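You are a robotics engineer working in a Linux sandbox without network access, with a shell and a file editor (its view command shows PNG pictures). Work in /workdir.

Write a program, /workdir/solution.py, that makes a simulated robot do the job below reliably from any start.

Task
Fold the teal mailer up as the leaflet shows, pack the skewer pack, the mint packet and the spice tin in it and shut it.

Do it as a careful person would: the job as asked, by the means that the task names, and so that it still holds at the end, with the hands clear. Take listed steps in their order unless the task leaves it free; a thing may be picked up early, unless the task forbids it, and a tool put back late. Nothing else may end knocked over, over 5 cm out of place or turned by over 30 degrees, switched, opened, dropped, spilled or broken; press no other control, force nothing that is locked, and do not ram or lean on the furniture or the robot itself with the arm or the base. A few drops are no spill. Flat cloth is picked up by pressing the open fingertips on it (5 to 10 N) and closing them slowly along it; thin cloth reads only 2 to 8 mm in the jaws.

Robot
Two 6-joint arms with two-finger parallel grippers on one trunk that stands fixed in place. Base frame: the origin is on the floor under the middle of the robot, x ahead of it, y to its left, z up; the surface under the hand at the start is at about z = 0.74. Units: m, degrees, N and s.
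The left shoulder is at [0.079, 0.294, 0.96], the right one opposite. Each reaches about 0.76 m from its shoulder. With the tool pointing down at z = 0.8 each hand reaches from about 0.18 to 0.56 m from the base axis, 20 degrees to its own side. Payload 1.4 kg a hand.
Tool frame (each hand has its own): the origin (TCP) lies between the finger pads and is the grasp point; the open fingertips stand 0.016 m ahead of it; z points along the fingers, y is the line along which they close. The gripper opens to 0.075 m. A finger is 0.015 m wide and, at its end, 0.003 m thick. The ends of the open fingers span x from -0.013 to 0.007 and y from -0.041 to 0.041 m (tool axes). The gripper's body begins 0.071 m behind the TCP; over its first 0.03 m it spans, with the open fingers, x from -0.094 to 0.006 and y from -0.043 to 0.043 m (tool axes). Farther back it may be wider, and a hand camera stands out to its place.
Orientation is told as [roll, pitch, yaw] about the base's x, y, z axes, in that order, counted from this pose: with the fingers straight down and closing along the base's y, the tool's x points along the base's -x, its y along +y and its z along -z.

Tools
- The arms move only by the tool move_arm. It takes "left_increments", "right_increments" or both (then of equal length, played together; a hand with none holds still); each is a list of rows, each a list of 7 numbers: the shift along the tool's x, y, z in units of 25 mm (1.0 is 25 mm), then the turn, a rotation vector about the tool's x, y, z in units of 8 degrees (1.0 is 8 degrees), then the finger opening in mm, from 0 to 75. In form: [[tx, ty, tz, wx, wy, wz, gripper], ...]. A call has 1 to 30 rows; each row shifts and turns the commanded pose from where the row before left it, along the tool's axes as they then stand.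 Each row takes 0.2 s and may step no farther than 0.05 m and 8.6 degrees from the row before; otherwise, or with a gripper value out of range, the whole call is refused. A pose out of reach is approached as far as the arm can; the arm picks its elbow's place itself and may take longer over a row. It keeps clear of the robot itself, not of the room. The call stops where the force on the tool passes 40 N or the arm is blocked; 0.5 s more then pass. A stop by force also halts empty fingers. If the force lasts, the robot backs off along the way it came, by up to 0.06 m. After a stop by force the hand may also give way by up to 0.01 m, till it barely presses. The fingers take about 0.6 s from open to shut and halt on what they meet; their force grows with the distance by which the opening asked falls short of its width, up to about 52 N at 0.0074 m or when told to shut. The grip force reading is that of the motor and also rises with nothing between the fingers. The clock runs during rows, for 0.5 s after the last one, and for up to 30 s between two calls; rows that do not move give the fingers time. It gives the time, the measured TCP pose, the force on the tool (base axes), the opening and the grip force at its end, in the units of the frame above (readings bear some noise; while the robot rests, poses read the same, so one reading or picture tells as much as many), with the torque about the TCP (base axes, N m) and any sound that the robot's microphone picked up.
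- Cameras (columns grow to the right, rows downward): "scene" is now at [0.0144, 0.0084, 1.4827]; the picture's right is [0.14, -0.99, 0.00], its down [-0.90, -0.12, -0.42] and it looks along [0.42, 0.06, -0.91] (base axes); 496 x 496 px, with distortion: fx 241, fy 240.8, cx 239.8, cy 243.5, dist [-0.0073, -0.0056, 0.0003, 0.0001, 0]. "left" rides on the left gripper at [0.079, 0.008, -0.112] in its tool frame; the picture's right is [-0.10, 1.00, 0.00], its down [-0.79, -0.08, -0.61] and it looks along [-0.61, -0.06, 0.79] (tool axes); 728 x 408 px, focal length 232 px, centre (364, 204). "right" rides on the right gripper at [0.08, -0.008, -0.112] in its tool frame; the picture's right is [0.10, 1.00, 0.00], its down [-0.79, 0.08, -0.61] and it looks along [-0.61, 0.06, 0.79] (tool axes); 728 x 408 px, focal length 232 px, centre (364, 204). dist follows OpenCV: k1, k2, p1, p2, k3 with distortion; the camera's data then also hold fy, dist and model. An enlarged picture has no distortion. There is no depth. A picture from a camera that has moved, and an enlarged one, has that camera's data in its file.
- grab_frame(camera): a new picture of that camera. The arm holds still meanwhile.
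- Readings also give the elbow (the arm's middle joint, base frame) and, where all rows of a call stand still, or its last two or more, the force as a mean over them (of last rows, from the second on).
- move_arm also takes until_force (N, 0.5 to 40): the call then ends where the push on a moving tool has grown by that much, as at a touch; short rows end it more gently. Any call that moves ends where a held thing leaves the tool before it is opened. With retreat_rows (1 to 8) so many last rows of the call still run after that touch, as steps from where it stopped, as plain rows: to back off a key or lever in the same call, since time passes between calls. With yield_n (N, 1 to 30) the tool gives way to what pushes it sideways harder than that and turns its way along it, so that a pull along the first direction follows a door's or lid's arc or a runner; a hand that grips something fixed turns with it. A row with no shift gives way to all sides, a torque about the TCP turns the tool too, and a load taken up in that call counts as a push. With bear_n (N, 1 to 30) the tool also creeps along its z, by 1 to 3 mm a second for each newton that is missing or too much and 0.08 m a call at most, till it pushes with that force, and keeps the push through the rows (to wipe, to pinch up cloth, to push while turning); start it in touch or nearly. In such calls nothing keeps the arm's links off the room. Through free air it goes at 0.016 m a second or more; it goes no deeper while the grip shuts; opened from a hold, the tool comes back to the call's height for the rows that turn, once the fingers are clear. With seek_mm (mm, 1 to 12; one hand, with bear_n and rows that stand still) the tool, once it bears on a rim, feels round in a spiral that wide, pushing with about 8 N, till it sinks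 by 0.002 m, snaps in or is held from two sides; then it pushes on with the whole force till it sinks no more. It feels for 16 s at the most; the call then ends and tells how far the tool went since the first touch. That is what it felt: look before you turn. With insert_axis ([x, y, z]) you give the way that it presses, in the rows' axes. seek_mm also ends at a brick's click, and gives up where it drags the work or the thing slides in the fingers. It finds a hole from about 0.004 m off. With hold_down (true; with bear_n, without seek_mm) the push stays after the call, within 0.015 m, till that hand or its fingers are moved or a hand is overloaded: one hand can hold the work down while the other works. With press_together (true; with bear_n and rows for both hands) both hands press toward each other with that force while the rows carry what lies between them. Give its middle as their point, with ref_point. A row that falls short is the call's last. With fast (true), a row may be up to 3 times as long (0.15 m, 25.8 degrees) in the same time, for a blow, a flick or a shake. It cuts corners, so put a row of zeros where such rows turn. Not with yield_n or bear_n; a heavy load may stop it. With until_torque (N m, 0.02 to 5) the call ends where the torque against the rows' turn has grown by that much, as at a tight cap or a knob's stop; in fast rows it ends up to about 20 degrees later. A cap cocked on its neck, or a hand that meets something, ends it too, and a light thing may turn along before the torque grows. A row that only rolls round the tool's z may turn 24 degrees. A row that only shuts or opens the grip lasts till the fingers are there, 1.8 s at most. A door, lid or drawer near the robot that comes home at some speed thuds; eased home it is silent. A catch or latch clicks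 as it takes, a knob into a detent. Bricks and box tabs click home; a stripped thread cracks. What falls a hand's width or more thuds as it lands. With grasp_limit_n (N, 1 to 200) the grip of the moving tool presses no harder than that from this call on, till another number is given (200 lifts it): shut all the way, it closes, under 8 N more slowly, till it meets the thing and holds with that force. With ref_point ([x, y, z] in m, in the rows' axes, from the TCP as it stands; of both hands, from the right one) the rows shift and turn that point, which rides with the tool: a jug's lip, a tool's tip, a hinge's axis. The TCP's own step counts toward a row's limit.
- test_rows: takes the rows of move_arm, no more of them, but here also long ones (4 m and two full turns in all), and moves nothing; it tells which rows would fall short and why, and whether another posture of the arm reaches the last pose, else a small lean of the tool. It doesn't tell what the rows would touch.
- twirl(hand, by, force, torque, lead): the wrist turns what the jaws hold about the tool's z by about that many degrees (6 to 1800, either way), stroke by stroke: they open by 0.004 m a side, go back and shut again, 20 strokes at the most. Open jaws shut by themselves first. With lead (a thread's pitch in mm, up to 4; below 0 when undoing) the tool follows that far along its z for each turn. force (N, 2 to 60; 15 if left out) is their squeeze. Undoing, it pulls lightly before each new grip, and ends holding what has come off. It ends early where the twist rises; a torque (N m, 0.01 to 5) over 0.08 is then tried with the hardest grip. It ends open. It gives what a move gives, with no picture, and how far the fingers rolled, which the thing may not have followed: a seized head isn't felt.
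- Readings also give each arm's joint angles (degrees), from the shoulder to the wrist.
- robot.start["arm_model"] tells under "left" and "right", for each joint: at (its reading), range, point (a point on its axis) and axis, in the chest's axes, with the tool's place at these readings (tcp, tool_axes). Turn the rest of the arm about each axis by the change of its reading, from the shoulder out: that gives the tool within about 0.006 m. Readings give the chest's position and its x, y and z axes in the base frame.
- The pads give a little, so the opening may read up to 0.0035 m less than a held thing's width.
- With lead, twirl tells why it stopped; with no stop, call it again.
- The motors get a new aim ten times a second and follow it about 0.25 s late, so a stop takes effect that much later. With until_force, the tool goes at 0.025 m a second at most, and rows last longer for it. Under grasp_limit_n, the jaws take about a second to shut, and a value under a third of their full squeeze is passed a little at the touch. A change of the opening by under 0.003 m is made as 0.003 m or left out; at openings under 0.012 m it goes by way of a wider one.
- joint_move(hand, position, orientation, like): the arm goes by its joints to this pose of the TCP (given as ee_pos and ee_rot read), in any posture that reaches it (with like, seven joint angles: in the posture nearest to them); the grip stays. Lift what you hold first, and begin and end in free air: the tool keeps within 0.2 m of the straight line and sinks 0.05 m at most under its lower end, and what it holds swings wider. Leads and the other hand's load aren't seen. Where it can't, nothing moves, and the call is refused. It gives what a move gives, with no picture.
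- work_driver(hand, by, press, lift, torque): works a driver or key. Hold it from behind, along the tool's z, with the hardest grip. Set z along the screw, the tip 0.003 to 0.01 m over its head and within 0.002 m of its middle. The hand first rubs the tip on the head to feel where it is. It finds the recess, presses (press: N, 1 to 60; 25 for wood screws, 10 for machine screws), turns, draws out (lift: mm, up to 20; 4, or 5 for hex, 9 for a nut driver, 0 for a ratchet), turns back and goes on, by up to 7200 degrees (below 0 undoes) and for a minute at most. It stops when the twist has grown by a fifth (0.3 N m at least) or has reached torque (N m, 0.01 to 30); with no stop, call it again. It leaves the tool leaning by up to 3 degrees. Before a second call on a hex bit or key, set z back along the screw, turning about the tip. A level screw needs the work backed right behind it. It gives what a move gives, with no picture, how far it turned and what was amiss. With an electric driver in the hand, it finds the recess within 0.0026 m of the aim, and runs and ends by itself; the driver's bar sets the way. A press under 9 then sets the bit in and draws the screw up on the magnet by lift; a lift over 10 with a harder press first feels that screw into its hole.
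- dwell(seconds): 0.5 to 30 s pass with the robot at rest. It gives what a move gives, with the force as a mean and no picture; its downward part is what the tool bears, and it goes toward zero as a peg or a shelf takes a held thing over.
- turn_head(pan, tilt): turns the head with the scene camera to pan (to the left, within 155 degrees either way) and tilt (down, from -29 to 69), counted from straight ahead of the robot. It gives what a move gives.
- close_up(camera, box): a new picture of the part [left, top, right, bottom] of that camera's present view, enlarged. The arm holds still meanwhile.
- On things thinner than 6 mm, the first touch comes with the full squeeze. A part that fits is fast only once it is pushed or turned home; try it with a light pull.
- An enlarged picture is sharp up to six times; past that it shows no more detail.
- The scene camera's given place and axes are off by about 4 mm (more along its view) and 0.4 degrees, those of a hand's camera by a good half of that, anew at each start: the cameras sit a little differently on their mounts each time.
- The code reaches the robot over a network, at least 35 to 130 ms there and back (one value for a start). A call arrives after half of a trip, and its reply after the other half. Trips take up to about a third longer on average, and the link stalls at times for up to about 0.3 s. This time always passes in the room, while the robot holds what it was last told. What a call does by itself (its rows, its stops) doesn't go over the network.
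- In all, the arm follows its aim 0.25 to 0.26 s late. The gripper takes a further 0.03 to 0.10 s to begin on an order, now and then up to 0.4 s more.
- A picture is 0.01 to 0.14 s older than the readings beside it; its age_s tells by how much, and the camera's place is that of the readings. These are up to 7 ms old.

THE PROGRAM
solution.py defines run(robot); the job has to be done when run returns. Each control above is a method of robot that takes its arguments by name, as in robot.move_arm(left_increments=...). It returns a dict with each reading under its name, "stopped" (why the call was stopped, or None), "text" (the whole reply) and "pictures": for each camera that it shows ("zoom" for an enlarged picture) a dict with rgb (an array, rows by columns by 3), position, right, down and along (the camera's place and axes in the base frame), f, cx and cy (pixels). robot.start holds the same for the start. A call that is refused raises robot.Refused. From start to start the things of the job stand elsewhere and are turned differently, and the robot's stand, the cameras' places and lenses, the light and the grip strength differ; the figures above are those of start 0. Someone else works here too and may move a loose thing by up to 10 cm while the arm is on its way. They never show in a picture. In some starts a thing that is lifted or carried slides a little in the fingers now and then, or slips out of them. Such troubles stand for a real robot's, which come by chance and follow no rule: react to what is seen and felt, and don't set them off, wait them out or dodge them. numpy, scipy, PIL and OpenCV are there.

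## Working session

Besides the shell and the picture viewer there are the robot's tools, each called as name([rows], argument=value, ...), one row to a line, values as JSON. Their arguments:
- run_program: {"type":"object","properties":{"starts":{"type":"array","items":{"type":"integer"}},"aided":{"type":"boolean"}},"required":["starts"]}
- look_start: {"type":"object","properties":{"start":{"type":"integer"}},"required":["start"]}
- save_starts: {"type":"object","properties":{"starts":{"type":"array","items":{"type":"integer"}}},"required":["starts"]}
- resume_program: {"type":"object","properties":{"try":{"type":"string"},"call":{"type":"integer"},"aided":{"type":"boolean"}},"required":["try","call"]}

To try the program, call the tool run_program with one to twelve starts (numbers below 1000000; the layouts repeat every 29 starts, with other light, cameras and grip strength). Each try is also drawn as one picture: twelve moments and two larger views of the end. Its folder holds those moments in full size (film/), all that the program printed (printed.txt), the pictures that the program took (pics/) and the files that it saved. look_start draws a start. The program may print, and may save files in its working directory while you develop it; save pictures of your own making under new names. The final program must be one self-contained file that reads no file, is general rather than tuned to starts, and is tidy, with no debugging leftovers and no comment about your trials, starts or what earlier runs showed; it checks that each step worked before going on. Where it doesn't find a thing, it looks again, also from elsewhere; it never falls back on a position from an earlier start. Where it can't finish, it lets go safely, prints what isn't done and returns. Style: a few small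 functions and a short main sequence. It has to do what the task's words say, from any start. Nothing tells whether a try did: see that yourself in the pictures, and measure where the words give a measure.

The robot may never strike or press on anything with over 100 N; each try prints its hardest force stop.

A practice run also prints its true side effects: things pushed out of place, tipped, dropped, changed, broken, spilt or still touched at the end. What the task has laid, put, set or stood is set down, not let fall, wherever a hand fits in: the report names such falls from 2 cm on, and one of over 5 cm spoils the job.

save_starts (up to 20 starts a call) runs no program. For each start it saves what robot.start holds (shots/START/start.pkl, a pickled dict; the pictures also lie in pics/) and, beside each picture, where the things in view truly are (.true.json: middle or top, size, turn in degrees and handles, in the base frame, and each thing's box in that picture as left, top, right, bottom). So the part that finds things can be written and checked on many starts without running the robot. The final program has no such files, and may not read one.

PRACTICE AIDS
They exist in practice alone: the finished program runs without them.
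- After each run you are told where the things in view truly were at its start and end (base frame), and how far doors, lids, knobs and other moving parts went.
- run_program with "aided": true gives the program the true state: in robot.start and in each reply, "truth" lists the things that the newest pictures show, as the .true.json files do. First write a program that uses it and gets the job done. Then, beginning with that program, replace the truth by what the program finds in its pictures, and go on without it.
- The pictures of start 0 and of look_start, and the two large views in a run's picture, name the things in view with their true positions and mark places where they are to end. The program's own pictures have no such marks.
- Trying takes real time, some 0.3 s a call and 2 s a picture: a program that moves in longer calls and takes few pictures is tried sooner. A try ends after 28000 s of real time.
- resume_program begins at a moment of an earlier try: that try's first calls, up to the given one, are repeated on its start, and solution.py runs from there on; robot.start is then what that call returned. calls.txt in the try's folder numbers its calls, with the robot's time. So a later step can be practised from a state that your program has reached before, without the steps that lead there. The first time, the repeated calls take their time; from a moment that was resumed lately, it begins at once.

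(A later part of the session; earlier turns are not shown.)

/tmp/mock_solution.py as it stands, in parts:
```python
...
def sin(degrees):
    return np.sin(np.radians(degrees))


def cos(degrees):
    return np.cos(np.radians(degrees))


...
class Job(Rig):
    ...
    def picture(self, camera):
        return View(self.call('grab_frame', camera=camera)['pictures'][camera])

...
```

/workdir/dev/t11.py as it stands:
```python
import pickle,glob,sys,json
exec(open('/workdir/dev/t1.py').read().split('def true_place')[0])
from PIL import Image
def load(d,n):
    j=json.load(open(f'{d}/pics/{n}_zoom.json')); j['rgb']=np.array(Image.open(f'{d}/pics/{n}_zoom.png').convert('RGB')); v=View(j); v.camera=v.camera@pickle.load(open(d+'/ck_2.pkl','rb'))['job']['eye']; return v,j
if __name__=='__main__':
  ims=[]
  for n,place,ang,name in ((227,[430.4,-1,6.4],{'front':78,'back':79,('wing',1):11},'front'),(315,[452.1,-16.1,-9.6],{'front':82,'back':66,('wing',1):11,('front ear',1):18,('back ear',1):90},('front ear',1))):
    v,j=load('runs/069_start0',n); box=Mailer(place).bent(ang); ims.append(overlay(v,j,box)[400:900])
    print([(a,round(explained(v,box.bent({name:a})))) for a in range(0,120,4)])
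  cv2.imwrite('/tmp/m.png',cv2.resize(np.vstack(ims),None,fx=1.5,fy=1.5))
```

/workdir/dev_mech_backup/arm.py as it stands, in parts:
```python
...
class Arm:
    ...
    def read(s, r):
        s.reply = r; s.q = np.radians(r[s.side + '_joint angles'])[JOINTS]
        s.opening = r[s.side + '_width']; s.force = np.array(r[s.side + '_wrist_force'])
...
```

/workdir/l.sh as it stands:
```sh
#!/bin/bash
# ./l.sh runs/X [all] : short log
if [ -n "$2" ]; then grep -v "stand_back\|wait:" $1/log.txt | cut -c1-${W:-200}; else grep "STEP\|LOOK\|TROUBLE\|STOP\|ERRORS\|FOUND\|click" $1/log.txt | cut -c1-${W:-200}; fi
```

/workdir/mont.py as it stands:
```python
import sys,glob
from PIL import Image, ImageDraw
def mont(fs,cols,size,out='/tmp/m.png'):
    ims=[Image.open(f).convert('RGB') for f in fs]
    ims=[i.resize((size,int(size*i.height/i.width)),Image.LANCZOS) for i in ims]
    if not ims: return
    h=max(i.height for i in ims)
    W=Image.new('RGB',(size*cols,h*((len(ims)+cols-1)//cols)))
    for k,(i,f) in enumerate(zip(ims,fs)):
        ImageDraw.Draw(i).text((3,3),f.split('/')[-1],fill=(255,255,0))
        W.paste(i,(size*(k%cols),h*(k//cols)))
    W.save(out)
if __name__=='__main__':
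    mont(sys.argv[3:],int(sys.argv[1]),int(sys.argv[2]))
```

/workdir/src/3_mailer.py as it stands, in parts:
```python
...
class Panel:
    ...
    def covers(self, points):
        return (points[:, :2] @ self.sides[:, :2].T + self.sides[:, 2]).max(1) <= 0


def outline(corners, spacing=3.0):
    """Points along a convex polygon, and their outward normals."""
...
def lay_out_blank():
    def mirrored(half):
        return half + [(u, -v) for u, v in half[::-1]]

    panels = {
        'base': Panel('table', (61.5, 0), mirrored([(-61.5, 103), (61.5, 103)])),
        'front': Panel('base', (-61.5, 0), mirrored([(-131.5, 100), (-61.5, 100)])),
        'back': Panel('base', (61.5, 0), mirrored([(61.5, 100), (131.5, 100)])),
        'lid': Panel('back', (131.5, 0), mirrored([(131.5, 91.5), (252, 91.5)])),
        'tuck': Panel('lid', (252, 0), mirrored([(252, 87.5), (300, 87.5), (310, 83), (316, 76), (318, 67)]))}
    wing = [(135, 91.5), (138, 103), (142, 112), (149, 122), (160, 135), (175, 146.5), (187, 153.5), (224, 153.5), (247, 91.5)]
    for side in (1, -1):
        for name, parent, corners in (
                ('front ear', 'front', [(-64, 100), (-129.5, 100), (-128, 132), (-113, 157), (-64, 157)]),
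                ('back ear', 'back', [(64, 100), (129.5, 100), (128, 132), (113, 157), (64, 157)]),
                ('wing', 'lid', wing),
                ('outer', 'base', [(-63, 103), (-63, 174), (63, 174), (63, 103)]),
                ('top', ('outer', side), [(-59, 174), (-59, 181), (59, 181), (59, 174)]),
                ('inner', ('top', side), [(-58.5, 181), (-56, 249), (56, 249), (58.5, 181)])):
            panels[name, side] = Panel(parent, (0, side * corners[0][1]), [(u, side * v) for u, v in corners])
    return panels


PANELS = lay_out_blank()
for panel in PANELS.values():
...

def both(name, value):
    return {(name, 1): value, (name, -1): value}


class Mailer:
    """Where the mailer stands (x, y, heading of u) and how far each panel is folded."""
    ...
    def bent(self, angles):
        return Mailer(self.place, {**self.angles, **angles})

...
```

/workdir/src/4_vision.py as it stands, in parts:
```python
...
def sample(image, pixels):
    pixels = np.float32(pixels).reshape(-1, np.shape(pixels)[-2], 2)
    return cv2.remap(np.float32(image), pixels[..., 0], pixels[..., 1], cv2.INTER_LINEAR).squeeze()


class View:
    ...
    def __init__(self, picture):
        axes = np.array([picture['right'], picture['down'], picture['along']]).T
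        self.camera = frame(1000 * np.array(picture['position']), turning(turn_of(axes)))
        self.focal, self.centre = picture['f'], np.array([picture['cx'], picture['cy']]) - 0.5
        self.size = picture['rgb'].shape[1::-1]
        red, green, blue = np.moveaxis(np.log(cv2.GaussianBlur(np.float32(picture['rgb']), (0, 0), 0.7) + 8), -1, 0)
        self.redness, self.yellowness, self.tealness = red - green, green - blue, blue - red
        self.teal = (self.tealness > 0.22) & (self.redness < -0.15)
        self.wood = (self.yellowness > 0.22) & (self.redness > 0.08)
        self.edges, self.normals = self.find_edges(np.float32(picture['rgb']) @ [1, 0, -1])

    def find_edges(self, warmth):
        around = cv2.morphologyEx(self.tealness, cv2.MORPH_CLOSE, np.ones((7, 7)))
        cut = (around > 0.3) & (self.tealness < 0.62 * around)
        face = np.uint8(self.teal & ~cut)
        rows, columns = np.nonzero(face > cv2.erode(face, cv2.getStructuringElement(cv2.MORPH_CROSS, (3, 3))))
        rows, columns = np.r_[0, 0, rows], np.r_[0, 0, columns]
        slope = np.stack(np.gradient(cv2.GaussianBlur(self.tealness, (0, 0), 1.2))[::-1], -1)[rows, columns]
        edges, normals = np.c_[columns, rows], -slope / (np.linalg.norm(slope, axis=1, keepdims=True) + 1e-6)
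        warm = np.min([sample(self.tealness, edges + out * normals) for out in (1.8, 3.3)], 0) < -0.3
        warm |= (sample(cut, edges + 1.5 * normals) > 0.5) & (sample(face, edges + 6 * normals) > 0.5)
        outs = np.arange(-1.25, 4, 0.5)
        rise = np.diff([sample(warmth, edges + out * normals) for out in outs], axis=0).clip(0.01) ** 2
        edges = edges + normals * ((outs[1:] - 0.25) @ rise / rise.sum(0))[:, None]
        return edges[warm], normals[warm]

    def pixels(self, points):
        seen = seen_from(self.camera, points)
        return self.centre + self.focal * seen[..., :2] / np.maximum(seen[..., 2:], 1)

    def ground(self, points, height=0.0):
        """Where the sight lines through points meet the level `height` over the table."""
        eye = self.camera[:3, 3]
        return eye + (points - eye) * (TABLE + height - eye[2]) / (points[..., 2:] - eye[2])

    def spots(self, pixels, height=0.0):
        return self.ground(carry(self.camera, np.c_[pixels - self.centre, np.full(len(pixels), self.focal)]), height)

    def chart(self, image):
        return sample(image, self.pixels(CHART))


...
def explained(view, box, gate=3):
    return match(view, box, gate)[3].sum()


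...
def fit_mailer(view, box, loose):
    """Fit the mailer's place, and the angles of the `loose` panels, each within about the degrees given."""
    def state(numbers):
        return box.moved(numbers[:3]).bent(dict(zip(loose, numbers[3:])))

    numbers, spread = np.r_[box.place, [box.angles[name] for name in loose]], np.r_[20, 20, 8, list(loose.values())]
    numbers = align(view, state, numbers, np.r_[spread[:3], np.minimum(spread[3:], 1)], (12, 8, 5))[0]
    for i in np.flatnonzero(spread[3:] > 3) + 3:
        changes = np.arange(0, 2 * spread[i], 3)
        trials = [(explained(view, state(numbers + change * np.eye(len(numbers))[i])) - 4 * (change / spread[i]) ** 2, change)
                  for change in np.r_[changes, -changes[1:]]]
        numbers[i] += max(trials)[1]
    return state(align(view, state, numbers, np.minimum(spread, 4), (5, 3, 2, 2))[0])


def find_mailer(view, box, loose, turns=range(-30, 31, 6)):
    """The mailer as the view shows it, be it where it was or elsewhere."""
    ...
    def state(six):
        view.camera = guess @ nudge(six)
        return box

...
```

```bash
cd /workdir && cat dev/t1.py | head -30; ls runs/069_start0/pics | tr '\n' ' ' | cut -c1-1500; ./l.sh runs/069_start0; ./l.sh runs/069_start12
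```

```text
import pickle,time,glob,sys
for f in sorted(glob.glob('/workdir/src/[1-4]*.py')): exec(open(f).read())
np.set_printoptions(precision=1,suppress=True,linewidth=200)
def overlay(view,pic,box):
    im=cv2.resize(pic['rgb'][...,::-1],None,fx=2,fy=2); eye=view.camera[:3,3]
    for u,v in view.edges*2+.5: im[int(round(v))%im.shape[0],int(round(u))%im.shape[1]]=(0,255,255)
    for u,v in view.pixels(box.rims(eye)[box.rims_in_sight(eye)])*2+.5:
        if abs(u)<9999 and abs(v)<9999: cv2.circle(im,(int(round(u)),int(round(v))),1,(0,0,255),-1)
    return im
def true_place(d):
    T={t['name']:t for t in d['wide']['truth']}; m=T['teal mailer']; H=[]
    for r in [d['wide'],d['start']]+[p[2] for p in d['pics']]: T.update({t['name']:t for t in r['truth']})
    v=np.subtract(T['teal mailer left inner wall']['handles'][0],T['teal mailer right inner wall']['handles'][0])
    return np.array([1000*m['centre'][0],1000*m['centre'][1],wrapped(bearing(v)-90)]),T
class R: pass
if __name__=='__main__':
  ims=[]
  for n in (0,6,23):
    d=pickle.load(open(f'/workdir/runs/065_start{n}/data.pkl','rb')); tp,T=true_place(d); t0=time.time()
    pic=d['wide']['pictures']['zoom']; v=View(pic); box=find_mailer(v,Mailer([450,80,0]),{},range(0,360,6)); print(n,tp,'wide',box.place-tp,round(explained(v,box)),len(v.edges),round(time.time()-t0,1))
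    pic=d['zooms'][0]['pictures']['zoom']; v=View(pic); box=find_mailer(v,box,{}); print('  zoom',box.place-tp,round(explained(v,box)),len(v.edges),round(time.time()-t0,1))
    if n in (0,14): ims.append(overlay(v,pic,box))
    r=R(); r.start=d['start']; rig=Rig(r); shots=[]
    for name,reply,p in d['pics']:
        rig.reply=reply; arm=getattr(rig,name); shots.append((arm,arm.joints,View(p['pictures'][name])))
    b2=calibrate(rig,box,shots); print('  cal',b2.place-tp,np.degrees(rig.left.offsets),np.degrees(rig.right.offsets),round(time.time()-t0,1))
    print('  ',[f'{explained(v,box)/len(v.edges):.2f}' for _,_,v in shots])
  cv2.imwrite('/tmp/m.png',np.hstack(ims))
000_left.json 000_left.png 000_right.json 000_right.png 000_scene.json 000_scene.png 004_scene.json 004_scene.png 005_zoom.json 005_zoom.png 006_zoom.json 006_zoom.png 007_zoom.json 007_zoom.png 008_zoom.json 008_zoom.png 009_zoom.json 009_zoom.png 013_left.json 013_left.png 014_right.json 014_right.png 017_left.json 017_left.png 018_right.json 018_right.png 022_left.json 022_left.png 023_right.json 023_right.png 027_left.json 027_left.png 028_right.json 028_right.png 032_left.json 032_left.png 033_right.json 033_right.png 036_left.json 036_left.png 037_right.json 037_right.png 041_left.json 041_left.png 042_right.json 042_right.png 046_left.json 046_left.png 047_right.json 047_right.png 050_left.json 050_left.png 051_right.json 051_right.png 055_left.json 055_left.png 056_right.json 056_right.png 060_left.json 060_left.png 061_right.json 061_right.png 065_left.json 065_left.png 066_right.json 066_right.png 069_zoom.json 069_zoom.png 070_zoom.json 070_zoom.png 072_zoom.json 072_zoom.png 073_zoom.json 073_zoom.png 074_zoom.json 074_zoom.png 075_zoom.json 075_zoom.png 076_zoom.json 076_zoom.png 077_zoom.json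 077_zoom.png 092_zoom.json 092_zoom.png 093_zoom.json 093_zoom.png 094_zoom.json 094_zoom.png 109_zoom.json 109_zoom.png 111_zoom.json 111_zoom.png 126_zoom.json 126_zoom.png 127_zoom.json 127_zoom.png 137_zoom.json 137_zoom.png 161_zoom.json 161_zoom.png 184_zoom.json 184_zoom.png 195_zoom.json 195_zoom.png 227_zoom.json 227_zoom.png 231_zoom.json 231_zoom.png 232_zoom.jso
0 STEP 0 find the blank
5 LOOK survey:811 [428.5  14.8  -0.4] d5,-1,0  | 
5 STEP 1 calibrate the arms
5 LOOK calibrate_arms:826 [428.8  14.7  -0.4] d5,-1,0  | 
63 LOOK calibrate_arms:834 [428.8  14.6  -0.4] d5,-1,0  | 
ERRORS [-0.1 -0.9  0.2 -4.1  0.3 -1.3] [-12.8  -4.7  -3.3] [ 0.1 -0.7  0.5 -1.1  1.5  2. ] [ 0.3  1.8 -2.9] edge 204.0
63 STEP 2 make room
63 FOUND skewer pack [ 305.  -295.    68.4]
63 FOUND mint packet [290.9 259.8  23.3]
63 FOUND spice tin [235.3 406.8 114.9]
92 FOUND skewer pack [ 315.9 -428.9   66.4]
117 FOUND mint packet [390.7 403.8  24.2]
138 FOUND spice tin [262.9 397.  114.3]
138 LOOK bring:981<make_room:995 [428.7  14.7  -0.4] d5,-1,0  | 
138 STEP 3 fold the front wall
151 LOOK hold:1014<fold_front_wall:1055 [428.8  14.6  -0.4] d5,-1,0  | 
189 LOOK expect_bent:767<raise_front_edge:1049 [433.9  13.1   0.4] d6,-1,-1 base=10 back=10 | 
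226 LOOK expect_bent:767<fold_front_wall:1081 [430.    3.4  -0.1] d4,-2,0 base=15 front=93(79) back=14 | 
226 STEP 4 fold the back wall
239 LOOK hold:1014<fold_back_wall:1090 [429.5   3.2   0. ] d5,-2,0 front=93(79) back=14 | 
283 LOOK fold_back_wall:1116 [430.4  -1.    6.4] d5,-1,-1 front=93(78) back=79 lW=11 rBE=-3 | 
283 STEP 5 centre the mailer
292 LOOK bring:981<centre:1000 [430.2  -0.9   6.4] d5,-1,-1 front=93(78) back=79 lW=11 | 
317 LOOK bring:987<centre:1000 [428.1  -2.    2. ] d6,-1,0 front=93(78) back=77 lW=11 rBE=-3 | 
317 LOOK bring:981<centre:1000 [427.9  -2.    2. ] d6,-1,0 front=93(78) back=77 lW=11 rBE=-3 | 
317 STEP 6 fold the left ears
334 LOOK hold:1014<fold_ears:1147 [427.9  -2.1   2. ] d6,-1,0 front=94(78) back=76 lW=11 rBE=-3 | 
395 LOOK fold_ears:1153 [452.1 -16.1  -9.6] d5,-1,0 front=101(82) back=66 lFE=99(18) lBE=90 lW=11 rBE=-4(-1) | 
395 STEP 7 fold the right ears
409 LOOK hold:1014<fold_ears:1147 [452.3 -16.2  -9.6] d5,-1,0 front=101(82) back=66 lFE=99(18) lBE=90 lW=12 rBE=-4(-1) | 
471 LOOK fold_ears:1153 [452.8 -16.1  -9.7] d6,-1,0 front=106(74) back=59 lFE=98(17) lBE=90 lW=12 rFE=91(84) rBE=94 | 
471 STEP 8 square the walls up
492 LOOK expect_bent:767<square_up:1172 [453.1 -15.2  -9.7] d6,0,0 front=91(74) back=73(58) lFE=98(17) lBE=89 lW=12 rFE=92(84) rBE=95 | 
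TROUBLE the walls lean out square_up:1173
0 STEP 0 find the blank
6 LOOK survey:811 [273.5 110.7  -1.1] d-3,-6,0  | 
6 STEP 1 calibrate the arms
6 LOOK calibrate_arms:826 [273.5 110.6  -1.1] d-3,-6,0  | 
65 LOOK calibrate_arms:834 [273.5 110.6  -1.1] d-3,-6,0  | 
ERRORS [ 0.1 -1.1  0.6  2.5  0.1 -2.1] [ 8.4 -6.8 -6.1] [ 0.2 -0.5  0.9 -2.3  2.   3. ] [-10.6  -2.7   2.2] edge 196.0
65 STEP 2 make room
65 FOUND skewer pack [ 373.7 -335.2   65.4]
65 FOUND mint packet [435.9 379.2 127.4]
65 FOUND spice tin [224.6 457.7 121.3]
92 FOUND skewer pack [ 371.8 -435.2   63.8]
114 FOUND mint packet [483.4 434.6 127.5]
135 FOUND spice tin [325.6 479.6 141.7]
135 LOOK bring:981<make_room:995 [273.5 110.6  -1.1] d-3,-6,0  | 
164 LOOK bring:987<make_room:995 [398.6  61.7   5.1] d-3,-6,0  | 
164 LOOK bring:981<make_room:995 [398.5  61.6   5.1] d-4,-6,0  | 
191 LOOK bring:987<make_room:995 [422.3  55.1   8.8] d-4,-6,0  | 
191 LOOK bring:981<make_room:995 [422.3  54.9   8.8] d-4,-6,0  | 
218 LOOK bring:987<make_room:995 [430.7  52.4   9.7] d-3,-7,0  | 
218 LOOK bring:981<make_room:995 [430.8  52.4   9.7] d-3,-7,0  | 
218 STEP 3 fold the front wall
231 LOOK hold:1014<fold_front_wall:1055 [430.8  52.4   9.7] d-3,-7,0  | 
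268 LOOK expect_bent:767<raise_front_edge:1049 [434.6  52.2  10.2] d-3,-6,-1 base=10 back=9 | 
305 LOOK expect_bent:767<fold_front_wall:1081 [432.4  38.3   9.1] d-4,-7,0 base=14 front=93(79) back=13 | 
305 STEP 4 fold the back wall
319 LOOK hold:1014<fold_back_wall:1090 [431.7  38.6   9.1] d-2,-6,0 front=93(79) back=13 | 
364 LOOK fold_back_wall:1116 [433.2  31.3  16. ] d-3,-6,0 front=93(78) back=83 lBE=-8 lW=9 rBE=-8 | 
364 STEP 5 centre the mailer
372 LOOK bring:981<centre:1000 [433.3  31.1  15.9] d-3,-6,0 front=93(78) back=83 lBE=-8 lW=9 rBE=-8 | 
400 LOOK bring:987<centre:1000 [426.2   1.6   2.9] d-3,-6,0 front=94(78) back=72(83) lBE=-8 lW=8 rBE=-9 | 
400 LOOK bring:981<centre:1000 [425.9   1.7   2.9] d-3,-6,0 front=94(78) back=72(83) lBE=-8 lW=7 rBE=-9 | 
400 STEP 6 fold the left ears
417 LOOK hold:1014<fold_ears:1147 [425.6   1.9   2.9] d-3,-6,0 front=95(77) back=71 lBE=-8 lW=7 rBE=-9 | 
TROUBLE the arm stopped: left hand out of reach, approached as far as the arm can reach:258<push_flap:1130
TROUBLE the arm stopped: left hand out of reach, approached as far as the arm can retreat:1424
```

```bash
cd /workdir && python3 mont.py 2 800 runs/069_start0/pics/227_zoom.png runs/069_start0/pics/315_zoom.png
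```

```text
(no output)
```

View /tmp/m.png

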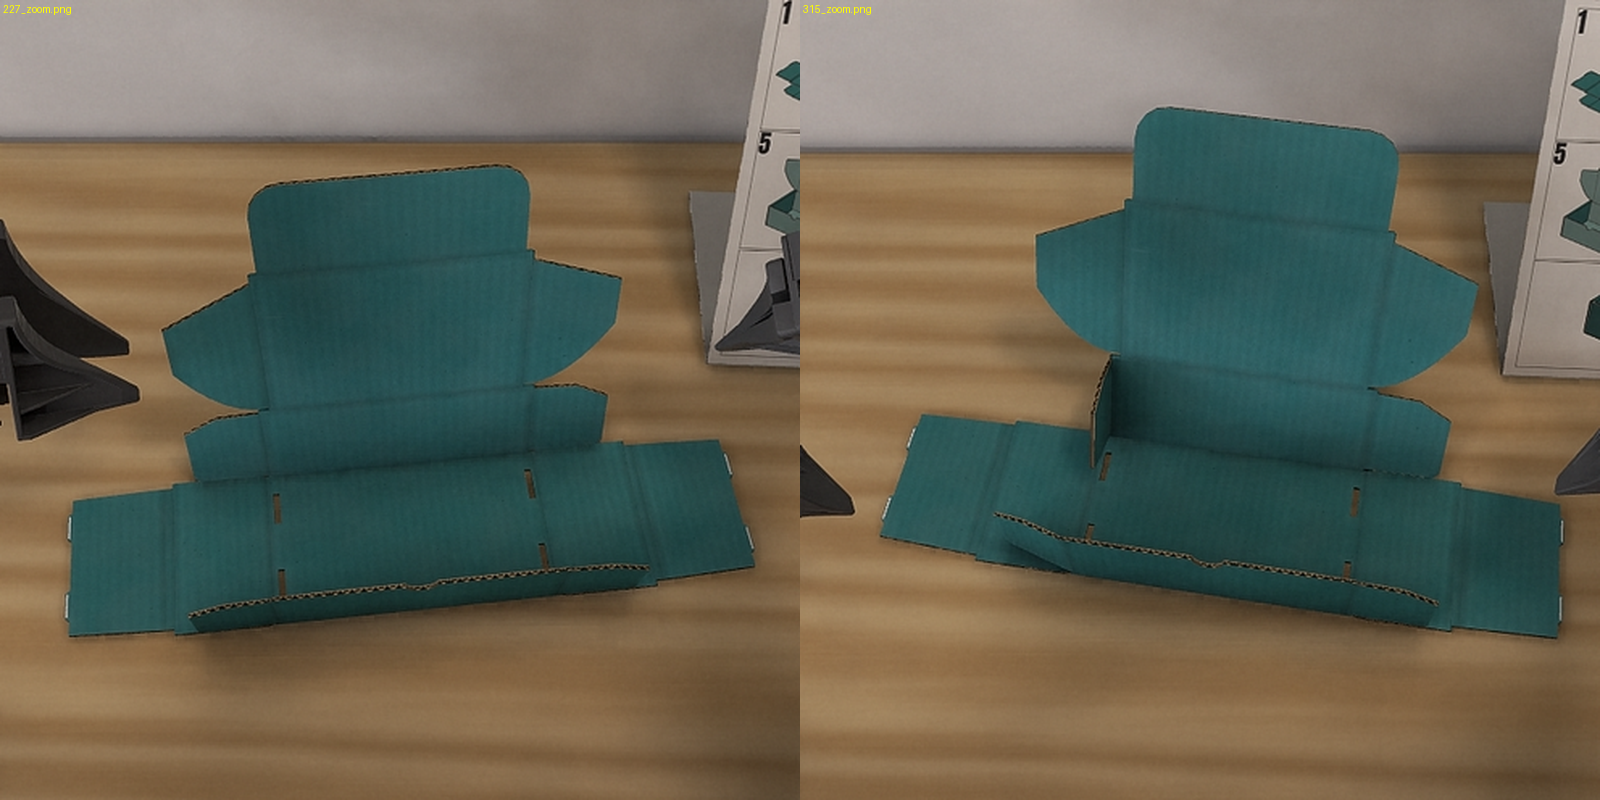

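```bash
cd /workdir && python3 - <<'E'
import re
s=open('src/4_vision.py').read()
a=s.index('    def find_edges(self, warmth):'); b=s.index('    def pixels(self, points):')
new='''    def find_edges(self, warmth):
        """Points where teal meets something warm, with their outward normals."""
        face = np.uint8(self.teal)
        rows, columns = np.nonzero(face > cv2.erode(face, cv2.getStructuringElement(cv2.MORPH_CROSS, (3, 3))))
        rows, columns = np.r_[0, 0, rows], np.r_[0, 0, columns]
        slope = np.stack(np.gradient(cv2.GaussianBlur(self.tealness, (0, 0), 1.2))[::-1], -1)[rows, columns]
        edges, normals = np.c_[columns, rows], -slope / (np.linalg.norm(slope, axis=1, keepdims=True) + 1e-6)
        warm = np.min([sample(self.tealness, edges + out * normals) for out in (1.8, 3.3)], 0) < -0.3
        warm &= sample(self.tealness, edges + 5 * normals) < 0.1
        outs = np.arange(-1.25, 4, 0.5)
        rise = np.diff([sample(warmth, edges + out * normals) for out in outs], axis=0).clip(0.01) ** 2
        edges = edges + normals * ((outs[1:] - 0.25) @ rise / rise.sum(0))[:, None]
        return np.c_[edges, normals][warm]

    def find_cuts(self):
        """Both flanks of the thin brown lines that the card's cut edges draw on teal."""
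        dy, dx = np.gradient(cv2.GaussianBlur(self.tealness, (0, 0), 1.5))
        (dyy, dxy), dxx = np.gradient(dy), np.gradient(dx, axis=1)
        across = np.arctan2(*(cv2.GaussianBlur(part, (0, 0), 2) for part in (2 * dxy, dxx - dyy))) / 2
        bend = (dxx + dyy) / 2 + np.hypot((dxx - dyy) / 2, dxy)
        off = -(dx * np.cos(across) + dy * np.sin(across)) / np.maximum(bend, 0.025)
        found = (bend > 0.025) & (np.abs(off) < 0.5)
        found[0, :2] = True
        normals = np.c_[np.cos(across[found]), np.sin(across[found])]
        middles = np.argwhere(found)[:, ::-1] + off[found, None] * normals
        flanks = np.min([sample(self.tealness, middles + out * normals) for out in (-4.5, 4.5)], 0)
        cut = flanks > np.maximum(0.2, sample(self.tealness, middles) + 0.2)
        return np.vstack([np.c_[middles - way * self.focal / 560, way][cut] for way in (normals, -normals)])

'''
s=s[:a]+new+s[b:]
s=s.replace("self.edges, self.normals = self.find_edges(np.float32(picture['rgb']) @ [1, 0, -1])","self.edges, self.normals = np.hsplit(np.vstack([self.find_edges(np.float32(picture['rgb']) @ [1, 0, -1]), self.find_cuts()]), 2)")
open('src/4_vision.py','w').write(s)
E
python3 dev/t11.py
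```

```text
[(0, 874), (4, 874), (8, 874), (12, 874), (16, 874), (20, 874), (24, 874), (28, 874), (32, 874), (36, 874), (40, 874), (44, 874), (48, 874), (52, 874), (56, 874), (60, 889), (64, 1050), (68, 1081), (72, 1085), (76, 1148), (80, 1171), (84, 1091), (88, 1086), (92, 1086), (96, 1090), (100, 1096), (104, 1099), (108, 1104), (112, 1107), (116, 1110)]
[(0, 1287), (4, 1288), (8, 1290), (12, 1294), (16, 1306), (20, 1317), (24, 1304), (28, 1297), (32, 1294), (36, 1294), (40, 1293), (44, 1288), (48, 1287), (52, 1287), (56, 1287), (60, 1289), (64, 1286), (68, 1286), (72, 1286), (76, 1286), (80, 1286), (84, 1286), (88, 1286), (92, 1286), (96, 1286), (100, 1289), (104, 1300), (108, 1289), (112, 1286), (116, 1286)]
```

View /tmp/m.png

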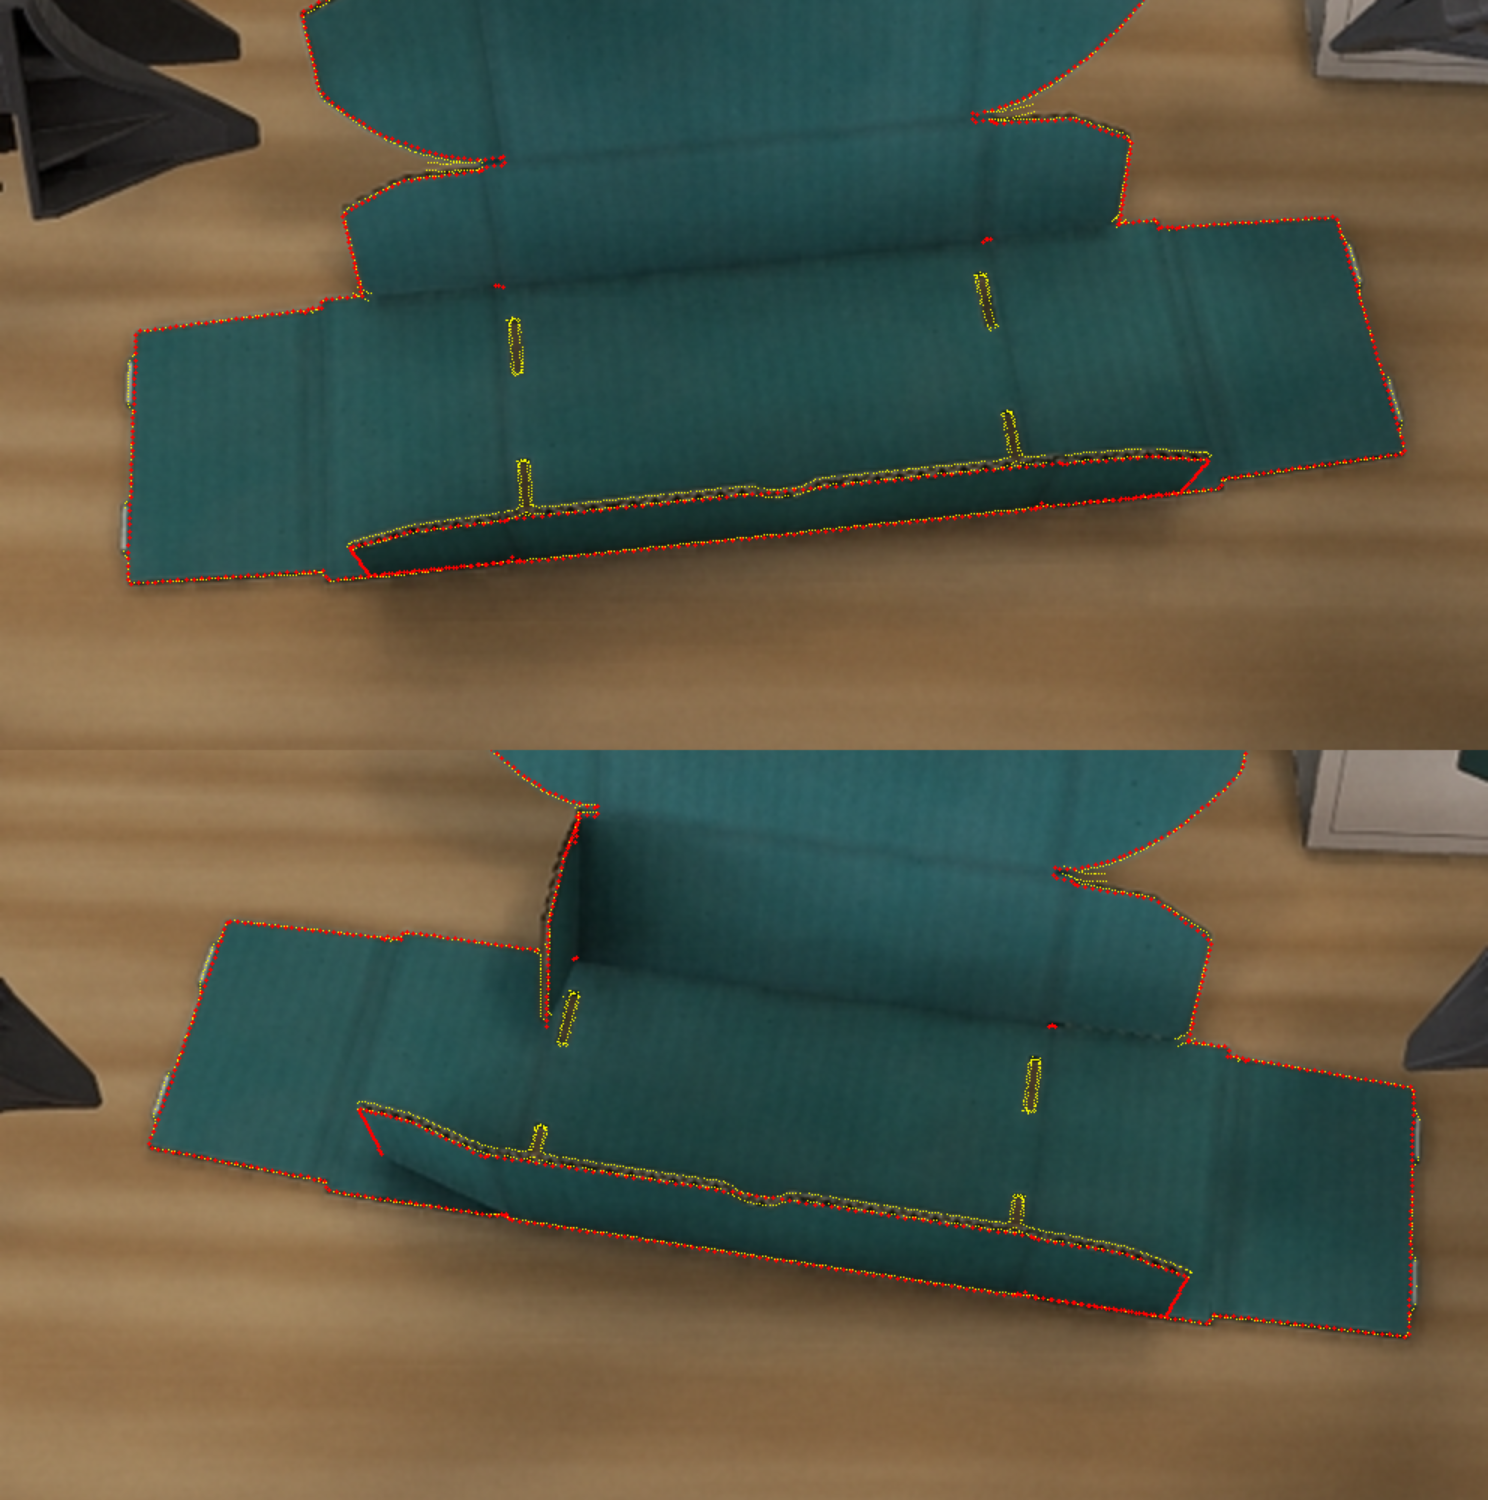

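```bash
cd /workdir && python3 - <<'E'
s=open('src/3_mailer.py').read()
old=s[s.index("    return panels\n\n\nPANELS"):s.index("def both(")]
new='''    for panel in panels.values():
        panel.creased = np.any([other.covers(panel.rim + panel.outward) for other in panels.values()], 0)
    base = panels['base']
    for mirror in product((1, -1), repeat=2):
        rim, outward = outline(np.array([(20, 93.5), (46, 93.5), (46, 99.5), (20, 99.5)]) * mirror)  # a slot
        base.rim, base.outward = np.r_[base.rim, rim], np.r_[base.outward, -outward]
        base.creased = np.r_[base.creased, np.zeros(len(rim), bool)]
    return panels


PANELS = lay_out_blank()


'''
s=s.replace(old,new); open('src/3_mailer.py','w').write(s)
s=open('src/4_vision.py').read()
s=s.replace("changes = np.arange(0, 2 * spread[i], 3)","changes = np.arange(0, 2 * spread[i], 2.5)")
s=s.replace("trials = [(explained(view, state(numbers + change * np.eye(len(numbers))[i])) - 4","trials = [(explained(view, state(numbers + change * np.eye(len(numbers))[i]), 5) - 4")
open('src/4_vision.py','w').write(s)
E
cat > dev/t12.py <<'E'
exec(open('/workdir/dev/t11.py').read().split("if __name__")[0])
for n,place,ang,loose in ((227,[430.4,-1,6.4],{'front':84,'back':84,('wing',1):12},{'front':12,'back':12}),(315,[428,-2,2],{'front':78,'back':76,('wing',1):11,('front ear',1):90,('back ear',1):90},{'front':10,'back':10,('front ear',1):45,('back ear',1):45})):
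    v,j=load('runs/069_start0',n); box=Mailer(place).bent(ang); t=time.time(); b=find_mailer(v,box,loose)
    print(b.place,{k:round(a) for k,a in b.angles.items() if a},explained(v,b),len(v.edges),time.time()-t)
E
python3 dev/t12.py; cat dev/t5.py | head -30
```

```text
[430.6  -0.8   6.4] {'front': 78, 'back': 80, ('wing', 1): 12} 1622.9510992854148 2322 0.3855912685394287
[452.2 -16.   -9.6] {'front': 82, 'back': 66, ('front ear', 1): 18, ('back ear', 1): 90, ('wing', 1): 11} 1518.7342479908598 2136 2.5498905181884766
exec(open('/workdir/dev/t1.py').read().split("if __name__")[0])
import json
from PIL import Image
def load(f):
    d=json.load(open(f'/workdir/runs/{f}.json')); d['rgb']=np.array(Image.open(f'/workdir/runs/{f}.png').convert('RGB')); return d
def both(name,a): return {(name,1):a,(name,-1):a}
E4={**both('front ear',90),**both('back ear',90)}
def side(s): return {('outer',s):90,('top',s):90,('inner',s):90}
cases=[('045_start0/pics/064',dict(base=11,back=11,front=78),{'base':5,'back':5,'front':15}),
('049_start0/pics/114',dict(back=78,front=80),{'back':15,'front':8,'lid':8,'tuck':4,**both('wing',8),**both('back ear',8),**both('front ear',4)}),
('050_start0/pics/220',{**E4,'back':75,'front':75},{'back':15,'front':15,'lid':5,**both('back ear',10),**both('front ear',10)}),
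('053_start0/pics/325',{**E4,'back':85,'front':85},{'back':6,'front':6,'lid':5}),
('057_start0/pics/406',{**E4,'back':88,'front':88,**side(1),**side(-1)},{'lid':8,'tuck':5,**both('wing',8),**both('outer',4),'front':3}),
('061_start0/pics/466',{**E4,'back':88,'front':88,**side(1),**side(-1),'tuck':55,**both('wing',90)},{'lid':8,'tuck':10,**both('wing',15)}),
]
ims=[]
for f,ang,loose in cases:
    pic=load(f+'_zoom'); v=View(pic); t0=time.time(); box=find_mailer(v,Mailer([430,10,0]).bent(ang),loose)
    print(f,box.place,{k:round(box.angles[k]) for k in loose},round(explained(v,box)),len(v.edges),round(time.time()-t0,1)); ims.append(cv2.resize(overlay(v,pic,box),(660,660),interpolation=cv2.INTER_AREA))
cv2.imwrite('/tmp/m.png',np.vstack([np.hstack(ims[:3]),np.hstack(ims[3:])]))
```

```bash
cd /workdir && python3 dev/t5.py; ./l.sh runs/069_start12 all | tail -12; tail -8 runs/069_start12/calls.txt | cut -c1-400
```

```text
045_start0/pics/064 [427.8   0.3  -1. ] {'base': 11, 'back': 12, 'front': 85} 1278 1885 0.4
049_start0/pics/114 [435.5  -3.5   3.7] {'back': 84, 'front': 83, 'lid': 0, 'tuck': 3, ('wing', 1): 15, ('wing', -1): 3, ('back ear', 1): -11, ('back ear', -1): -11, ('front ear', 1): -1, ('front ear', -1): -1} 1880 2816 1.0
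050_start0/pics/220 [437.1  -3.2   3.7] {'back': 63, 'front': 69, 'lid': 1, ('back ear', 1): 95, ('back ear', -1): 95, ('front ear', 1): 90, ('front ear', -1): 87} 1468 2622 0.9
053_start0/pics/325 [439.5  -3.3   2.8] {'back': 83, 'front': 82, 'lid': 1} 980 1719 0.3
057_start0/pics/406 [439.4  -2.2   3.1] {'lid': 0, 'tuck': 2, ('wing', 1): 13, ('wing', -1): 0, ('outer', 1): 88, ('outer', -1): 88, 'front': 91} 1179 1539 0.5
061_start0/pics/466 [448.6   1.    4. ] {'lid': 3, 'tuck': 57, ('wing', 1): 93, ('wing', -1): 96} 890 1833 0.6
  449 reach:258<push_flap:1130 L p-84,141,42 e3,0,2 w0 F2,0,-6 |
  450 reach:258<push_flap:1130 L p-89,141,39 e-2,0,-1 w0 F1,-1,1 |
  451 relax:362<reach:258 |
  452 relax:362<reach:258 |
TROUBLE the arm stopped: left hand out of reach, approached as far as the arm can reach:258<push_flap:1130
  452 relax:362<retreat:1421 |
  453 relax:362<retreat:1421 |
  455 grip:288<retreat:1423 L p-89,141,38 e0,0,0 w20 F0,0,0 |
  455 retreat:1424 L p-90,143,42 e24,-29,-75 w20 F2,-4,-7 |
  456 relax:362<retreat:1424 |
  457 relax:362<retreat:1424 |
TROUBLE the arm stopped: left hand out of reach, approached as far as the arm can retreat:1424
328 450.7 s joint_move
329 451.6 s joint_move
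330 452.4 s joint_move
331 453.2 s joint_move
332 454.6 s move_arm
333 455.4 s move_arm
334 456.2 s joint_move
335 457.0 s joint_move
```

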